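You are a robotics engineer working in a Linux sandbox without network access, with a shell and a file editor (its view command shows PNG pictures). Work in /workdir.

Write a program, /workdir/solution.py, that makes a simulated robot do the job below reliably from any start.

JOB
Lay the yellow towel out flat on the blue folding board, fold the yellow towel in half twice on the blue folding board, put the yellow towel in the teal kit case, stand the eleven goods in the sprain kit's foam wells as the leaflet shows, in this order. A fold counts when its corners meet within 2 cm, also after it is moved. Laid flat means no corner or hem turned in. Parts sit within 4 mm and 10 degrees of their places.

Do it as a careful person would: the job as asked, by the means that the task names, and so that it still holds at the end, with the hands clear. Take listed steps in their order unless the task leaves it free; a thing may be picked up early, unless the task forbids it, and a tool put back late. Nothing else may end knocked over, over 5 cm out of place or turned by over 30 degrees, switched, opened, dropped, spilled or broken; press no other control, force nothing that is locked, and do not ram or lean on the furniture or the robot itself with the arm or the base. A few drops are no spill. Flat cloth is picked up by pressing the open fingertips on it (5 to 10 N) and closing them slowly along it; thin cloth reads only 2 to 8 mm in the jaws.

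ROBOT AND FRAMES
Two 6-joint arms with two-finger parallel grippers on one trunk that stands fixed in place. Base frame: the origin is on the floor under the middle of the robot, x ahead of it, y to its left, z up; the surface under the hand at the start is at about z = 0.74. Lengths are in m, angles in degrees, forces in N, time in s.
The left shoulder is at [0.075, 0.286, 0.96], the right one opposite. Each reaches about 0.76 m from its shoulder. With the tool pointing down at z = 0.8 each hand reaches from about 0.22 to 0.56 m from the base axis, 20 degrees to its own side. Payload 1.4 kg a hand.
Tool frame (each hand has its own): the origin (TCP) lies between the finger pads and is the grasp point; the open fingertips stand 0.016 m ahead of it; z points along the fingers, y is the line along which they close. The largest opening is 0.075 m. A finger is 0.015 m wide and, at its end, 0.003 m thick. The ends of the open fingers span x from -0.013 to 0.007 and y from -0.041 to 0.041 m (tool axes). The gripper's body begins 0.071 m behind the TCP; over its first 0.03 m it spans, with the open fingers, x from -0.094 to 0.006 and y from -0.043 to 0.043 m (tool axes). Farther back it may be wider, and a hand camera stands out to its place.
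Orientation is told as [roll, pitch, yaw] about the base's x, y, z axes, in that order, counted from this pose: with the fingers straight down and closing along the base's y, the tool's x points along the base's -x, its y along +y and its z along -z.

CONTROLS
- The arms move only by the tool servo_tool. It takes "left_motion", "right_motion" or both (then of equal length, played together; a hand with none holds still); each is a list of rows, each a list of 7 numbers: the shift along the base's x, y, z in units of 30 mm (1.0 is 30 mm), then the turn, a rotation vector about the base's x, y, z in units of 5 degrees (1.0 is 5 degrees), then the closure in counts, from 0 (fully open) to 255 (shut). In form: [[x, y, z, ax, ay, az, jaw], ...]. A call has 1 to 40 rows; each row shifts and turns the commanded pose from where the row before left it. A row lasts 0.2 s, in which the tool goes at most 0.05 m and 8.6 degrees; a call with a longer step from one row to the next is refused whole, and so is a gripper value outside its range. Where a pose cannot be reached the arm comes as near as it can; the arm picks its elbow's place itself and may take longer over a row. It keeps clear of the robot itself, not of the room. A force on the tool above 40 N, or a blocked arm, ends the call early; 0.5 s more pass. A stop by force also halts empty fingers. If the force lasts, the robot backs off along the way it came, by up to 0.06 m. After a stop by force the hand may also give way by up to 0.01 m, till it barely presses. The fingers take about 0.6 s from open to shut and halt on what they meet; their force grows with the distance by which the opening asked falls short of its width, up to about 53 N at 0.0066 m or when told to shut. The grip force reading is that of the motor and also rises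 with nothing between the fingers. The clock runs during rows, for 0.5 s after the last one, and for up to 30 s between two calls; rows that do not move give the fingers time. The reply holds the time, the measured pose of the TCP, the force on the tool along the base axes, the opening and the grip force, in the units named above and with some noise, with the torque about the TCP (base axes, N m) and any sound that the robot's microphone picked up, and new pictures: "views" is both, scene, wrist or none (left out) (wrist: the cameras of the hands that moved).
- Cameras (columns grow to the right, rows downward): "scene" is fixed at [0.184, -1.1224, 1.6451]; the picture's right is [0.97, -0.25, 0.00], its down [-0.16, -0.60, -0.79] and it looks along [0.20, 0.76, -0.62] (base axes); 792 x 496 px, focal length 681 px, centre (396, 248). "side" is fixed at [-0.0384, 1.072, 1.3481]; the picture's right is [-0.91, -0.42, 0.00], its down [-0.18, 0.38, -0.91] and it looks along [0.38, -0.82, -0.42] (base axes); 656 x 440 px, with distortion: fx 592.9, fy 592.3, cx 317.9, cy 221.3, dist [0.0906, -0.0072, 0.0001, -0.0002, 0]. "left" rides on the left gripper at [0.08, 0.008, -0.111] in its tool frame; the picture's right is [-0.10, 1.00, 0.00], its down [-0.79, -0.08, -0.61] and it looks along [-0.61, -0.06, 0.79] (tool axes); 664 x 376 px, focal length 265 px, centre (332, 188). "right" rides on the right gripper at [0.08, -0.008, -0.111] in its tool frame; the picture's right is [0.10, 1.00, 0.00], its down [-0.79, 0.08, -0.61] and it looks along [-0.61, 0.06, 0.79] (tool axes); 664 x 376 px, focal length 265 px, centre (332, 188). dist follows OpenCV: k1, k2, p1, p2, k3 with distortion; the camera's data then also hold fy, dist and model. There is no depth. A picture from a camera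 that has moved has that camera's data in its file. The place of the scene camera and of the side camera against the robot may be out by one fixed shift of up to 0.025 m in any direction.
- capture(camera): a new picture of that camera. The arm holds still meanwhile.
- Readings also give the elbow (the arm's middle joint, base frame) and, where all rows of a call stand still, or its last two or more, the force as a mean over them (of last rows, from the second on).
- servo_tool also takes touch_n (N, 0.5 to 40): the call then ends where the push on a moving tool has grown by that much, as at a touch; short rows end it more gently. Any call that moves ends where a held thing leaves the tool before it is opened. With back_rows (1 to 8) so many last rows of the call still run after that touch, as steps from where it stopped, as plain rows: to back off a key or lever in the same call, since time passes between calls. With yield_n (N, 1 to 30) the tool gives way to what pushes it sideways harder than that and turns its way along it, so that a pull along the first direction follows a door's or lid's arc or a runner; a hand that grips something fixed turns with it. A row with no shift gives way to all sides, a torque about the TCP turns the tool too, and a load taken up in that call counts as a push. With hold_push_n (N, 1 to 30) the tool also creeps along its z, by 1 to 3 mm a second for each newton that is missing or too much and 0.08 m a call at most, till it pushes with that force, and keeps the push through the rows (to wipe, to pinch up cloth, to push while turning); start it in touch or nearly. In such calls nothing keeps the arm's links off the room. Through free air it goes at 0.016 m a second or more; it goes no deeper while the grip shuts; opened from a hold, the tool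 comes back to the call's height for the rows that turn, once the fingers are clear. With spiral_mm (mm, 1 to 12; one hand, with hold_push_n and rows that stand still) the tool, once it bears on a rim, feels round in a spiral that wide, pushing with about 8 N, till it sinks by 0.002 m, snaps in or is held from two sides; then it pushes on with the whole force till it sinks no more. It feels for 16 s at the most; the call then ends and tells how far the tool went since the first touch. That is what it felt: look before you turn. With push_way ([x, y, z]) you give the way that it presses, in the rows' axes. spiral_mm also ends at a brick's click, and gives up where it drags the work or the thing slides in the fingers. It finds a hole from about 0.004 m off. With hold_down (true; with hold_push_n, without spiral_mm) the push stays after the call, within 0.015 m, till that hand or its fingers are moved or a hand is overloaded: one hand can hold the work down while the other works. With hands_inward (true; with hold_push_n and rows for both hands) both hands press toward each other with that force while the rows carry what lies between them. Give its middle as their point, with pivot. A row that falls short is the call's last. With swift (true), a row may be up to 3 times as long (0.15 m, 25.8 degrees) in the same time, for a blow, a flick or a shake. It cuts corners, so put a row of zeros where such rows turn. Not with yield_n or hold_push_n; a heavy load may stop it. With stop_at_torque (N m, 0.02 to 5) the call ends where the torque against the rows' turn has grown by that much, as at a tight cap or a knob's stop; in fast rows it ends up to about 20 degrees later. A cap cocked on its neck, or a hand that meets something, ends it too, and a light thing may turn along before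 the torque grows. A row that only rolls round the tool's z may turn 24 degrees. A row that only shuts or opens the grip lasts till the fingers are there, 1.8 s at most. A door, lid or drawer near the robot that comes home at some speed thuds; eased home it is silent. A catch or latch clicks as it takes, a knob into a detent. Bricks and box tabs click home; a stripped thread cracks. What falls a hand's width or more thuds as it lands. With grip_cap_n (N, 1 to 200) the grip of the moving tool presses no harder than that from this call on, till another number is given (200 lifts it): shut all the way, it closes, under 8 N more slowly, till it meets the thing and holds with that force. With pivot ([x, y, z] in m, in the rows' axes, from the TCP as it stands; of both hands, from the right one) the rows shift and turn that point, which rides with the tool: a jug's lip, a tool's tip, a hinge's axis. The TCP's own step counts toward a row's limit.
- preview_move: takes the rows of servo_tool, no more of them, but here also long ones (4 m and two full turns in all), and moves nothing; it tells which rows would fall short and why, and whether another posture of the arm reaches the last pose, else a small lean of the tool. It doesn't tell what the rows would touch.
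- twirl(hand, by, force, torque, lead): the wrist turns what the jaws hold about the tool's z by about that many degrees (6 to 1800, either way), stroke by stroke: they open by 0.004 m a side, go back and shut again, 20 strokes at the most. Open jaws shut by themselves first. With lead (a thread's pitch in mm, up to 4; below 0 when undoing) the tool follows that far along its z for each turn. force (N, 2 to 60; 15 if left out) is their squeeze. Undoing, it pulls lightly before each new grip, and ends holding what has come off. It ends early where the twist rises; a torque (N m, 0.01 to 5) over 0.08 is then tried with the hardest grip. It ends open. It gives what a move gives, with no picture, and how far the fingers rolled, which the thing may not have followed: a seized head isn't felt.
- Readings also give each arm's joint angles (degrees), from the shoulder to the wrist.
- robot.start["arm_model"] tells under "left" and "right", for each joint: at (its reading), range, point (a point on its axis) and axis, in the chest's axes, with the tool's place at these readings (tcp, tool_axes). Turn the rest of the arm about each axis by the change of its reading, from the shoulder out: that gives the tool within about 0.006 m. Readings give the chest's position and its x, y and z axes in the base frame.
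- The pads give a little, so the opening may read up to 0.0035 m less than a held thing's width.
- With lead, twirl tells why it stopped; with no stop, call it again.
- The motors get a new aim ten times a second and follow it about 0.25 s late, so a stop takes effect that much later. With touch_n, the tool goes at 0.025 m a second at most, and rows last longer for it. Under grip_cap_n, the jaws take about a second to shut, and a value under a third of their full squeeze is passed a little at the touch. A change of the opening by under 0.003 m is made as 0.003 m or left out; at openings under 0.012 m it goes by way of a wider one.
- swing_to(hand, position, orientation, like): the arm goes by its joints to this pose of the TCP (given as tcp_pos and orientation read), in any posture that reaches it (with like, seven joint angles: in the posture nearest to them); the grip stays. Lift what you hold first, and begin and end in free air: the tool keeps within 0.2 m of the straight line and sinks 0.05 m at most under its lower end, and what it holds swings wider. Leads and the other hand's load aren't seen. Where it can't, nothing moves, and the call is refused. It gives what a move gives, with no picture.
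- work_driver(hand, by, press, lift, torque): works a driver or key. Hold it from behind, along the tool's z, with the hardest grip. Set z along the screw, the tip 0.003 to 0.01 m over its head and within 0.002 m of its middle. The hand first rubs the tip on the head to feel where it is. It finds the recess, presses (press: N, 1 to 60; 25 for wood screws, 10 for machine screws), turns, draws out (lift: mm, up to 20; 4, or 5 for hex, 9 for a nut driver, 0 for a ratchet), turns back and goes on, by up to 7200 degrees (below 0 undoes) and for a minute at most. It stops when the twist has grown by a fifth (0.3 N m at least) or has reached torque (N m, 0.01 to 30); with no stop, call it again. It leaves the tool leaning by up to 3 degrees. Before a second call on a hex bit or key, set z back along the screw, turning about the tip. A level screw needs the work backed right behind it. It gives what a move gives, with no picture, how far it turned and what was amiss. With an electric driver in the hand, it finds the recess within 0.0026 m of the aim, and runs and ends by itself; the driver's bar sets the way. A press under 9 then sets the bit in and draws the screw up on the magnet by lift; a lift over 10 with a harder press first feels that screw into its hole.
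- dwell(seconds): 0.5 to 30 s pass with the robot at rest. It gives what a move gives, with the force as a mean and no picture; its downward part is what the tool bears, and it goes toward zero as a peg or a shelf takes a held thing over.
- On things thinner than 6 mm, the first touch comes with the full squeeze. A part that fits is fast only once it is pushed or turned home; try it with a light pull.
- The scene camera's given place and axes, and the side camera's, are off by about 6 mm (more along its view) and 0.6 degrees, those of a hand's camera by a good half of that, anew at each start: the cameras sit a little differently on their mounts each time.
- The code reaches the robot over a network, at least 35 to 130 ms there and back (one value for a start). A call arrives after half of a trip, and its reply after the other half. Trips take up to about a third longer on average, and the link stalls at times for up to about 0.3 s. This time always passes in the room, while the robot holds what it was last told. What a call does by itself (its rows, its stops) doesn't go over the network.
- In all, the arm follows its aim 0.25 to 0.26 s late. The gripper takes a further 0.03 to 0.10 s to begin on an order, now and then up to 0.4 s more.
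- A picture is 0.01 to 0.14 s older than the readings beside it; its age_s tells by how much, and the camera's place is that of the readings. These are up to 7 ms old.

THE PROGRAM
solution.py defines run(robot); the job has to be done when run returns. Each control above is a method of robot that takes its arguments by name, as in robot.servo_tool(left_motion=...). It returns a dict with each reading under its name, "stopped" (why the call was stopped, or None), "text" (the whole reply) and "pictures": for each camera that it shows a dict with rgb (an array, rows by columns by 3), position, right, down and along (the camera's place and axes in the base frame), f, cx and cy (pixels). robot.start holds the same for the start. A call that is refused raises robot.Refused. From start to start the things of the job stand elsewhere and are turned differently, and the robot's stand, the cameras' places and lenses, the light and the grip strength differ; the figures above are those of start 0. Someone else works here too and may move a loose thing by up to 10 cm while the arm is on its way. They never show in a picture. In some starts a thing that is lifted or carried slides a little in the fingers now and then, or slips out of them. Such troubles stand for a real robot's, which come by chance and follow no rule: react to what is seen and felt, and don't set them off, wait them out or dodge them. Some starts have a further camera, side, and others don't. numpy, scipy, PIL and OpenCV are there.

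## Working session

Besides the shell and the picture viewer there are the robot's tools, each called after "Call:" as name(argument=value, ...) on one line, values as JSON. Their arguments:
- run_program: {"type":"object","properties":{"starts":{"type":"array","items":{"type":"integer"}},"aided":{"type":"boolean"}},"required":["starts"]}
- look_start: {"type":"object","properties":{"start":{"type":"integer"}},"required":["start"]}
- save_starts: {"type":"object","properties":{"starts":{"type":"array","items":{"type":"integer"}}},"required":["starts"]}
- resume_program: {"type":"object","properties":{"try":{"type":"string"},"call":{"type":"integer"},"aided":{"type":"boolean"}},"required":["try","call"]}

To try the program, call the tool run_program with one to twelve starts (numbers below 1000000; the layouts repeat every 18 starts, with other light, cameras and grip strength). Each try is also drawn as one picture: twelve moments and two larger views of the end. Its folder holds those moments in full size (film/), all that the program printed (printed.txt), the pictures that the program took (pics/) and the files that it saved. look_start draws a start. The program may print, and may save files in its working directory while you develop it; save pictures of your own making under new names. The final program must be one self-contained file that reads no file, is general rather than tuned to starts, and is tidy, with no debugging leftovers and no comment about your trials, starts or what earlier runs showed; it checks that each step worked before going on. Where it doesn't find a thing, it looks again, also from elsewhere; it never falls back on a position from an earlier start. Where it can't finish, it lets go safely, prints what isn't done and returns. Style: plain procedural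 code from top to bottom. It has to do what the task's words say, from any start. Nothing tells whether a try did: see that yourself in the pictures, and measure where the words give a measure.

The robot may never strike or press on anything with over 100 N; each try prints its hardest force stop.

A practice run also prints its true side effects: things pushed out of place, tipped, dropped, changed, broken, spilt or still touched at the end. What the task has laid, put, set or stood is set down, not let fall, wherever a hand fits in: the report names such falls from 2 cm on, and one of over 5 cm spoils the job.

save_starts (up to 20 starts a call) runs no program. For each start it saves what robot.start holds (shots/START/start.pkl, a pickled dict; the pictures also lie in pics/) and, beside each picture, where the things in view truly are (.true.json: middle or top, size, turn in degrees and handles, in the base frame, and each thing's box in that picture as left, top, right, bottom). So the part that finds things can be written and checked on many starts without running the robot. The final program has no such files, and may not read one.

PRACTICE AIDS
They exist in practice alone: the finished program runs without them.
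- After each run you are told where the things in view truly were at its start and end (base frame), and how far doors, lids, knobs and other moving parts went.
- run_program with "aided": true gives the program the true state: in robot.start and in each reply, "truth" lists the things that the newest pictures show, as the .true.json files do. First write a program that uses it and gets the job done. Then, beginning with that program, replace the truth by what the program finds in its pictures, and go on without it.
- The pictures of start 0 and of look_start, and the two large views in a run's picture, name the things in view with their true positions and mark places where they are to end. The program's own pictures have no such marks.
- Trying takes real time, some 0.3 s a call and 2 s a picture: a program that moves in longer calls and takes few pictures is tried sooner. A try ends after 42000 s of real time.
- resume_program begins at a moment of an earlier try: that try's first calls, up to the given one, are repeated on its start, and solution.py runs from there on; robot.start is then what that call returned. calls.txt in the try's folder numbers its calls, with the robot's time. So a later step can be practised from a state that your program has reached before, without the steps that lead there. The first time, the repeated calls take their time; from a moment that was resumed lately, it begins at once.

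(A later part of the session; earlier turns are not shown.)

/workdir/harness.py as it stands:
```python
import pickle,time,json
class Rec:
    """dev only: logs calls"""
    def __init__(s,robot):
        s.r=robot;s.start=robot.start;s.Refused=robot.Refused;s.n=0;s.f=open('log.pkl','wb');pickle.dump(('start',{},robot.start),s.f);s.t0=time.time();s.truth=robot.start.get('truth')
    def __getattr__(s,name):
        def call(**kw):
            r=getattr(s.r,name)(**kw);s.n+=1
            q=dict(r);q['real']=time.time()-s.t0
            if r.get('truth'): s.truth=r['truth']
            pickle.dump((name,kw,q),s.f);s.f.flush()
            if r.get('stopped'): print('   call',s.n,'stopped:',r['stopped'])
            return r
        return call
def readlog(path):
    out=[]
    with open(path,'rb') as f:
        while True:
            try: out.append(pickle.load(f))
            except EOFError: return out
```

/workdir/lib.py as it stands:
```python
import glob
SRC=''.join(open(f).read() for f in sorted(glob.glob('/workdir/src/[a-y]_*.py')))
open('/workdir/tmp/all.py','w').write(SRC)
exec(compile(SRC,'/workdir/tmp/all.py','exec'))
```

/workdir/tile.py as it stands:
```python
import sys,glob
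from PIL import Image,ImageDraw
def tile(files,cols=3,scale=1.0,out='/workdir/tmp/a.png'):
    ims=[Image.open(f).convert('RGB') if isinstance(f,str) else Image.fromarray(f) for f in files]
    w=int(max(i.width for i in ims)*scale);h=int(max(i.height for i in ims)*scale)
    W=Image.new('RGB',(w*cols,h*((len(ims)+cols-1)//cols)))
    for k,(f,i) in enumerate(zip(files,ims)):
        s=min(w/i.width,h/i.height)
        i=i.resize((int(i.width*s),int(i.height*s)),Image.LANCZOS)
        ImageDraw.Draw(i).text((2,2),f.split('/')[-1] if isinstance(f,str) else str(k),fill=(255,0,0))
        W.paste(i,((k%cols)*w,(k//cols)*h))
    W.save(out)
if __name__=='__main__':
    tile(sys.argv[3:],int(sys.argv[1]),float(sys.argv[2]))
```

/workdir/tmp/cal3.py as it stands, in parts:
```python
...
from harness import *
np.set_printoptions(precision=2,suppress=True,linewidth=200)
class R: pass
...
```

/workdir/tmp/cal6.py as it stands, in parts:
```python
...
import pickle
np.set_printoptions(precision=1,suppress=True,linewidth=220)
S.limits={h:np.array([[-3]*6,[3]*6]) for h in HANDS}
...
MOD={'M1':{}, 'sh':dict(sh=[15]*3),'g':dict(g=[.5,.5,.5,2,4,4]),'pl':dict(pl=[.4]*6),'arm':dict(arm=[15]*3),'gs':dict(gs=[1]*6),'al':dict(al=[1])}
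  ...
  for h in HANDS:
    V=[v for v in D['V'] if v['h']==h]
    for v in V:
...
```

```bash
cd /workdir && python3 - <<'EOF'
s=open('tmp/cal6.py').read()
a=s.index("MOD={");b=s.index("\n",a)
s=s[:a]+"B=dict(sh=[20]*3,pl=[.4]*6);MOD={'B':B,'g':dict(B,g=[.5,.5,.5,2,4,4]),'arm':dict(B,arm=[15]*3),'gs':dict(B,gs=[1]*6),'al':dict(B,al=[1])}"+s[b:]
open('tmp/cal6.py','w').write(s)
EOF
python3 tmp/cal6.py B v
```

```text
   B [-0.3 -0.6  1.5 -5.1  0.7 -0.2] [ 0.1  0.2 -0.1] [-1.6  3.7 -6. ] [-16.    0.3   1.4  -0.2  -0.   -0.2  -0.   -0.2  -0.3]
      [-43.  15.   1.  73.  -1. -42.] [-0.1 -0.2 -0.1] [0.9 0.1 1.4] [-4.9 -9.5 -3.6]
      [-22.  26. -22.  80.  -1.  -2.] [-0.  -0.5 -0. ] [-0.6  0.2 -0.2] [-2.3 -6.9 -2.5]
      [ -6.  25. -14.  80.  -2.  46.] [-0.  -0.2  0.2] [-2.3 -0.7 -1.8] [ 0.2 -1.7 -2.4]
      [-23.  49. -40.  76.  10. -45.] [-0.1 -0.1  0. ] [-0.2 -0.4  0. ] [-1.6 -5.  -1.2]
      [-39.  62. -44.  31.   0.  -3.] [ 0.1  0.1 -0. ] [-0.2 -0.4  0.2] [-5.6 -6.7  8.4]
      [-46.  69. -52.  32.  28. -25.] [0.1 0.2 0.1] [0.1 0.1 0.7] [-7.4 -8.1  8.9]
      [-36.  33.  -0.  61.   3.  24.] [ 0.  -0.4 -0.1] [-0.1 -0.2 -0. ] [-4.  -9.1 -3.1]
      [ -8.  59. -53.  81. -19.  71.] [-0.6 -3.7  0.6] [ 3.2  0.  10.1] [-0.3 -3.1 -0.5]
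      [-17.   2. -10.  79.  -3.   3.] [-0.1 -0.   0. ] [-0.2  0.7 -0.7] [ 0.3 -3.6  2.1]
      [-32.  59. -41.  69.   0.  -1.] [ 0.1 -0.3  0.2] [-3.4  0.4 -0.8] [-2.9 -7.  -2.2]
0 left ['B 61', 'g 55', 'arm 59', 'gs 60', 'al 60']
   B [-0.7  0.6 -0.4 -4.5  0.8  4.6] [ 0.3 -0.3  0.1] [-0.5 -2.3  6.4] [-24.5   0.3   4.4  -0.   -0.1  -0.1  -0.4  -0.   -0.1]
      [-42.   6.  12.  73.   0. -41.] [-0.2 -1.  -0.2] [-2.5 -0.9  0.4] [-10.1 -10.7   0.5]
      [ 13.  14.  -6.  82.   1. -23.] [-0.   0.  -0.3] [-0.9  0.4 -0.2] [-4.7  6.1  0.5]
      [ 17.  46. -40.  75.   0.  -6.] [-0.  -0.2 -0.1] [ 0.4  0.1 -0.1] [-6.8  5.   2. ]
      [ 19.  57. -44.  65. -11.  24.] [ 0.2 -0.1  0.2] [-0.8 -0.7 -1. ] [-5.5  5.3  2.6]
      [16. 44. -3. 10.  6. -9.] [-0.1  0.2  0.3] [ 0.3 -0.1  0.4] [-9.5  3.6  9.8]
      [  9.  55. -52.  83.   7. -53.] [-0.  -1.9 -0.1] [ 2.9 -0.   6.8] [-6.2  2.   1.6]
      [ 30.  51. -39.  67.  -2.  11.] [-0.1 -0.1  0.1] [-0.4  0.  -0.1] [-7.2  9.1  1.8]
      [ 19.  53. -38.  76.  -2.  33.] [-0.1  0.   0.1] [0.4 0.3 0.3] [-1.8  7.4  0.1]
      [ 14.  -8.   9.  81.   0. -20.] [-0.2 -0.3 -0.5] [-2.9  1.1 -0.6] [-4.1  8.2  3.7]
0 right ['B 51', 'g 49', 'arm 49', 'gs 51', 'al 49']
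   B [ 0.6  0.2 -1.   1.5 -1.2  1.8] [-0.7 -0.5 -0. ] [-0.2  2.4 -5.3] [-0.1 -0.9 -5.6  0.  -0.   0.1 -0.4 -0.4 -0.3]
      [-7.  2. 17. 71.  0. -7.] [-0.  -0.2  0.1] [-0.8  0.9  0.1] [-1.7 -0.2 -1.6]
      [-0.  3.  8. 78.  1. -2.] [ 0.  -0.1 -0.3] [-0.   0.5 -0.1] [-0.5 -0.8 -1.6]
      [21.  8.  7. 79.  1. 41.] [-0.   0.7  0.2] [-0.3 -1.   0.3] [ 0.4 -1.5 -2.5]
      [ -2.  27.  -1.  66.   2. -40.] [ 0.  -0.3 -0. ] [ 0.2 -0.8 -0.1] [-3.2 -0.5 -0.7]
      [-34.  39. -13.  53.   1.  -4.] [ 0.1  0.  -0.2] [-0.1  0.1 -1. ] [-0.5  3.3 -2.3]
      [-40.  28.  17.  18.  21. -32.] [ 0.3  0.1 -0.1] [0.2 2.3 0.2] [-1.3  1.9 -5.9]
      [-19.  -3.  37.  50.   0.  19.] [ 0.6 -0.1  0.3] [-2.3 -0.3  2. ] [ 1.  -0.1 -2.7]
      [ 1. 32. -1. 60.  0. 63.] [0.3 0.4 0.2] [ 2.5 -4.4 -0.4] [ 1.3  1.5 -2.8]
      [ 15. -21.   3.  81.  -0.   4.] [-0.8  0.1 -0.3] [0.5 1.7 0. ] [-2.5 -0.1 -3.1]
      [-18.  34.   6.  52.  -1.  -3.] [-0.2 -0.   0.3] [-0.1 -0.7  0.8] [-1.3  2.4 -2. ]
3 left ['B 46', 'g 35', 'arm 42', 'gs 41', 'al 46']
   B [-0.8  1.2 -1.6 -0.2  0.5 -7.3] [ 0.4 -0.3  0. ] [ 0.4 -2.2  1.4] [-6.3  4.6  0.  -0.   0.   0.1 -0.2 -0.  -0.4]
      [-0.  4. 15. 70. -1. -1.] [ 0.2 -0.4 -0.1] [-0.9 -0.1 -0.4] [ 1.9 -3.2  0.8]
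      [ 11.  13.  -6.  77.   0. -11.] [-0.  -0.1  0. ] [-0.5 -0.6  1. ] [ 5.  -1.9  0.2]
      [ 44.  50. -44.  80.   1.   3.] [0.  0.2 0.1] [1.  0.4 1. ] [ 6.3  1.2 -3.2]
      [ 44.  46. -20.  52.  -7.  36.] [ 0.  -0.1  0.3] [-0.9  0.2 -0.3] [ 2.  -1.4 -2.8]
      [38. 32. 13. -0.  9.  3.] [-0.4 -0.   0.4] [-0.2  0.3  0.4] [ 5.9  0.2 -1.8]
      [ 38.  34. -12.  65.   4. -39.] [-0.1 -0.  -0.1] [ 0.2 -0.1 -0.1] [ 7.9  5.3 -1.9]
      [ 55.  57. -53.  69.  -3.  23.] [-0.3  0.2 -0.2] [-0.1  0.1  0.2] [ 5.6  1.2 -2.9]
      [ 47.  50. -24.  70.  -2.  44.] [-0.4 -0.6  0.1] [-0.2 -0.7 -2. ] [ 2.2  0.8 -3.1]
      [13. -2. -3. 85.  5. -9.] [ 0.1 -0.3  0. ] [-1.4  1.  -2. ] [ 4.3 -0.6  1.1]
3 right ['B 33', 'g 26', 'arm 33', 'gs 30', 'al 33']
   B [-1.  -0.4 -4.4  8.2  3.   2.6] [-0.1 -0.1  0.1] [-2.2 -2.5 22.5] [10.4 -2.  -2.5  0.3  0.1 -0.1 -0.1 -0.  -0.2]
      [-33.  18.  -3.  74.   1. -32.] [-0.1 -0.2 -0.1] [-1.1  1.   1.3] [-1.5 11.6 21. ]
      [-23.   5.   3.  77.  -2.  -4.] [ 0.   0.4 -0.4] [4.  1.1 0.7] [-3.3 11.6 21.1]
      [ 2. -2. 15. 77. -2. 40.] [-0.2  0.6 -0.1] [ 6.5  0.5 -0.2] [-5.4  4.7 22.9]
      [-18.  26.  -2.  62.  -2. -44.] [-0.1  0.1  0.4] [-0.4  1.   1.3] [-3.6  5.3 18.5]
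      [-47.  43.  -7.  30.  15. -33.] [-1.  -0.9  0.4] [ 6.  -6.3 13.9] [ 3.9  4.3 17.5]
      [-41.   6.  28.  51.  -7.  21.] [3.3 1.3 2.6] [-15.9  -5.3  25.8] [ 9.3  8.4 19.8]
      [-12.  31.  -2.  56.  -5.  63.] [-0.8  0.4 -0.4] [ 5.  -0.1 -7.8] [ 2.8  4.  20.5]
      [-12. -22.   2.  81.  -5.   3.] [-0.1  0.7 -0.5] [3.8 8.8 7.9] [-14.1  11.7  10.3]
      [-31.  29.  16.  43.  -5.  -4.] [ 0.1 -0.1  0.4] [-1.7 -1.4  0.3] [ 7.6  4.  18.9]
8 left ['B 75', 'g 54', 'arm 74', 'gs 74', 'al 75']
   B [-0.1  0.4  0.1  0.5 -0.5  1.8] [ 0.4 -0.5 -0. ] [-5.4  2.   0.6] [ 1.5  1.1  0.8 -0.  -0.2 -0.1 -0.2  0.1  0.1]
      [-34.   6.  13.  72.  -0. -33.] [ 0.7 -1.  -0.1] [-2.4 -3.6 -9.7] [-1.5  2.2 -0.7]
      [ 12.  17. -11.  81.   1. -20.] [ 0.3 -0.5 -0.1] [-2.9  0.6 -5. ] [-0.3  0.  -0.8]
      [ 30.  35. -19.  77.   1.  -2.] [-0.3 -0.1  0.3] [-0.3  0.8  1.2] [-1.4 -1.4 -0.4]
      [ 31.  33.   1.  40. -10.  28.] [0.7 0.4 0.5] [ 1.1 -4.3  1.6] [-0.8 -1.9 -3.9]
      [26. 22. 30. -7. 10. -7.] [ 0.1 -1.   0.4] [ 2.1  4.3 -5.8] [-1.5 -1.3 -5.7]
      [ 23.  24.   2.  58.   5. -48.] [ 0.1 -0.5  0.1] [-1.5 -0.5 -1.5] [-0.8 -1.4 -1. ]
      [40. 30. -6. 54. -1.  2.] [-0.1 -0.   0. ] [-0.2 -0.   0.3] [-0.9 -2.3 -1.5]
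      [35. 30.  1. 54. -1. 35.] [ 0.2 -0.8  0.2] [-1.4 -0.9 -4.6] [ 0.2 -1.2 -0.5]
      [ 13.  -3.   3.  81.   1. -17.] [0.6 0.1 0.4] [  6.8  -3.1 -10.4] [ 1.2  0.5 -1.6]
8 right ['B 34', 'g 32', 'arm 32', 'gs 34', 'al 34']
   B [ 0.4  0.3 -0.9  1.1 -1.  -2.5] [-0.2 -0.1 -0. ] [-6.3  0.8  0.7] [ 0.2  2.6 -4.8 -0.1 -0.1  0.  -0.3 -0.1 -0.3]
      [-17.  15.   1.  73.  -0. -17.] [ 0.1 -0.3  0.2] [-1.4  0.9 -0.2] [-0.6  0.2 -2. ]
      [ -1.  18. -14.  79.   0.   3.] [-0.1 -0.  -0.1] [-1.   1.4 -0.4] [-0.  -1.2 -2.3]
      [ 16.  27. -19.  81.   2.  47.] [-0.  -0.2  0.2] [-0.4 -1.2 -0.6] [-0.7 -0.7 -3.1]
      [ -2.  48. -37.  80.   0. -36.] [-0.  -0.3 -0.1] [0.3 0.2 0.1] [-0.9  2.7 -1.9]
      [-29.  60. -50.  56.   0.  -1.] [ 0.5  0.2 -0.2] [ 0.6 -0.3 -0.1] [-1.8  4.2 -3.6]
      [-33.  55. -29.  36.  20. -26.] [ 0.2  0.4 -0. ] [ 0.5  0.2 -0.3] [-0.3  4.  -5.9]
      [-14.  15.  16.  54.   0.  25.] [ 0.5 -0.  -0.1] [-0.8  0.6  1.2] [-0.7 -0.5 -3.4]
      [  0.  57. -47.  80.   0.  68.] [ 0.3 -0.1  0.1] [-0.7 -0.5  0.5] [-2.3  1.2 -3.5]
      [ 10.   3. -17.  83.  -0.   7.] [-0.2 -0.2 -0. ] [-1.8  0.6 -0.6] [-0.2 -0.5 -3.3]
      [-9. 37.  0. 54. -0.  1.] [-0.  -0.2  0.4] [-1.5 -0.6  0.6] [-1.1  1.9 -2.3]
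10 left ['B 36', 'g 24', 'arm 34', 'gs 31', 'al 36']
   B [ 0.   0.5  0.1 -1.9 -0.1 -5.4] [ 0.4 -0.5 -0.1] [4.3 1.9 5.3] [-11.4   7.6   7.4  -0.1   0.1   0.3  -0.4  -0.1  -0.2]
      [-26.   6.  13.  72.  -1. -25.] [ 0.3 -0.3 -0.1] [ 1.3 -3.1  1.6] [-4.7 -0.1  3.7]
      [ 11.  13.  -5.  78.   1. -14.] [-0.  -0.2 -0. ] [-3.  -0.  -2.4] [1.2 4.6 4.5]
      [ 31.  50. -43.  62.   1.   5.] [-0.1 -0.1  0.1] [-1.7  0.1  0.5] [-3.   5.8  4.6]
      [ 33.  65. -57.  57. -15.  34.] [ 0.3 -0.3  0. ] [ 0.5  0.3 -0.5] [-6.2  5.7  4.7]
      [ 28.  54. -21.  15.   7.   0.] [-0.3 -0.1  0.2] [ 0.5 -0.4  0.5] [-7.1  5.9  4. ]
      [ 23.  62. -65.  83.  11. -43.] [ 0.6 -3.5 -0.1] [ 3.1  1.2 16.5] [ 1.3 10.3  4.2]
      [ 42.  59. -47.  53.  -7.  21.] [-0.4 -0.1  0. ] [-0.7 -0.9 -2.2] [-6.2  5.7  3.1]
      [ 36.  60. -48.  66. -11.  45.] [-0.1 -0.   0.1] [-0.1  0.7 -0.5] [-5.5  9.4  3.8]
      [  9.  -7.  -0.  83.   5. -11.] [ 0.  -0.3 -0.2] [-2.3 -0.1 -0.2] [-0.5  5.2  4.9]
10 right ['B 73', 'g 70', 'arm 68', 'gs 72', 'al 71']
```

```bash
cd /workdir && python3 - <<'EOF'
s=open('tmp/cal6.py').read()
s=s.replace("B=dict(sh=[20]*3,pl=[.4]*6)","B=dict(sh=[20]*3,pl=[.4]*6,off=[.8,.8,.8,4,4,4])")
s=s.replace("V=[v for v in D['V'] if v['h']==h]","V=[v for v in D['V'] if v['h']==h and not(v['q'][2]<-50*DEG and v['q'][3]>78*DEG)]\n    if s==8: continue")
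s=s.replace("np.set_printoptions(precision=1","np.set_printoptions(precision=2")
open('tmp/cal6.py','w').write(s)
EOF
python3 tmp/cal6.py g gs; grep -i -E "moved|pushed|side eff" -r runs/003_start8/printed.txt | head; python3 - <<'EOF'
import sys;sys.path.insert(0,'/workdir')
from harness import *
for n,(name,kw,rep) in enumerate(readlog('/workdir/runs/003_start8/log.pkl')):
    c=[t for t in rep.get('truth') or [] if 'case' in t['name'] and 'centre' in t]
    if c and n%4==0: print(n,c[0]['centre'],c[0]['yaw'],end=';')
EOF
```

```text
   g [-0.26 -0.66  0.26 -5.    0.71 -0.23] [ 0.03  0.12 -0.06] [-2.12  3.05 -3.29] [-17.52   1.62   3.49  -0.     0.02   0.18   0.21   0.64  -0.27  -0.14  -0.11  -0.17  -0.08  -0.23  -0.22]
   gs [-0.3  -0.18  0.46 -4.94  0.79 -0.26] [ 0.16  0.12 -0.06] [-1.53  2.86 -4.73] [-16.23   1.49   2.15  -0.16  -0.06  -0.24  -0.01  -0.23  -0.24   0.    -0.28   0.75   0.15   0.03  -0.13]
0 left ['B 26', 'g 22', 'arm 24', 'gs 25', 'al 25']
   g [-0.63  0.39 -0.23 -3.89  0.82  4.6 ] [ 0.37 -0.37  0.08] [-2.09 -2.27  5.4 ] [-25.33  -0.51   0.12  -0.     0.02  -0.14   0.53   2.54  -0.49  -0.09  -0.11  -0.12  -0.25  -0.03  -0.04]
   gs [-0.66  0.25 -0.31 -4.06  0.69  4.59] [ 0.26 -0.3   0.08] [-2.09 -2.03  5.18] [-25.72  -0.39   1.24  -0.09  -0.11  -0.08  -0.35  -0.02  -0.06   0.     0.4   -0.5   -0.03   0.32  -0.34]
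0 right ['B 31', 'g 29', 'arm 30', 'gs 30', 'al 30']
   g [ 0.19 -0.73 -0.53  1.19 -1.14  1.39] [-0.66 -0.5  -0.05] [-0.42  3.43 -1.13] [ 1.81  0.26 -0.71 -0.    0.08  0.04  0.77 -2.92 -0.54  0.02 -0.09  0.06 -0.22 -0.37 -0.28]
   gs [ 0.53  0.12 -0.33  1.37 -1.2   1.7 ] [-0.7  -0.64 -0.04] [-0.24  3.07 -2.43] [-0.12 -0.95 -1.87  0.03 -0.03  0.09 -0.33 -0.41 -0.29  0.    0.19 -0.53  0.23 -0.34 -0.3 ]
3 left ['B 47', 'g 36', 'arm 43', 'gs 42', 'al 47']
   g [-0.68  0.1  -0.2  -0.1   0.33 -7.22] [ 0.3  -0.43  0.01] [ 0.45 -2.72  3.07] [-5.02  5.23 -0.    0.    0.07 -0.21  0.63  3.41  0.57 -0.03  0.    0.08 -0.14 -0.04 -0.36]
   gs [-0.74  0.44 -0.32 -1.1   0.5  -7.28] [ 0.41 -0.36  0.02] [ 1.16 -3.18  2.97] [-6.03  5.48  4.23 -0.04 -0.04 -0.03 -0.16  0.   -0.37 -0.    0.72 -0.51  0.38  0.19  0.3 ]
3 right ['B 36', 'g 27', 'arm 36', 'gs 31', 'al 35']
   g [ 0.33 -1.12 -0.28  0.79 -1.02 -2.6 ] [-0.24  0.   -0.04] [-7.25  0.58  1.95] [ 1.7   3.05 -4.24 -0.    0.08  0.06  0.39 -0.99 -0.29 -0.08 -0.06  0.06 -0.19 -0.14 -0.28]
   gs [ 0.5   0.14 -0.25  0.76 -0.86 -2.44] [-0.07 -0.13 -0.05] [-6.18  1.    3.  ] [-0.22  1.36 -1.1  -0.11 -0.04  0.03 -0.36 -0.12 -0.29  0.    0.22 -0.39  0.3  -0.03 -0.18]
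10 left ['B 37', 'g 25', 'arm 35', 'gs 31', 'al 37']
   g [ 0.07  0.08 -0.2  -1.27 -0.21 -5.37] [ 0.38 -0.41 -0.12] [2.54 5.18 2.64] [-11.13   3.87   0.18  -0.     0.03  -0.11   0.28   2.36   0.92  -0.11  -0.08   0.1   -0.26  -0.06  -0.17]
   gs [-0.05  0.22 -0.25 -1.86 -0.37 -5.49] [ 0.24 -0.32 -0.12] [4.03 4.71 4.32] [-11.82   5.34   3.63  -0.11  -0.03   0.2   -0.28   0.05  -0.19  -0.     0.35  -0.4    0.49   0.42   0.57]
10 right ['B 34', 'g 32', 'arm 30', 'gs 31', 'al 34']
0 [0.337, -0.09, 0.752] -89.0;4 [0.337, -0.09, 0.752] -89.0;8 [0.337, -0.09, 0.752] -89.0;12 [0.337, -0.09, 0.752] -89.0;16 [0.337, -0.09, 0.752] -89.0;20 [0.337, -0.09, 0.752] -89.0;24 [0.337, -0.09, 0.752] -89.0;28 [0.337, -0.09, 0.752] -89.0;32 [0.337, -0.09, 0.752] -89.0;36 [0.337, -0.09, 0.752] -89.0;40 [0.337, -0.09, 0.752] -89.0;44 [0.337, -0.09, 0.752] -89.0;48 [0.337, -0.09, 0.752] -89.0;
```

```bash
cd /workdir && sed -n 20,28p runs/003_start8/calls.txt; python3 tile.py 3 0.75 runs/003_start8/pics/028_left.png runs/003_start8/pics/030_left.png runs/003_start8/film/03_25s.png runs/003_start0/pics/035_left.png runs/003_start10/pics/012_right.png runs/003_start10/film/02*.png
```

```text
20 20.1 s capture
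21 22.6 s servo_tool
22 22.6 s capture
23 25.1 s servo_tool
24 25.3 s capture
25 27.1 s servo_tool
26 27.2 s capture
27 30.0 s servo_tool
28 30.1 s capture
```

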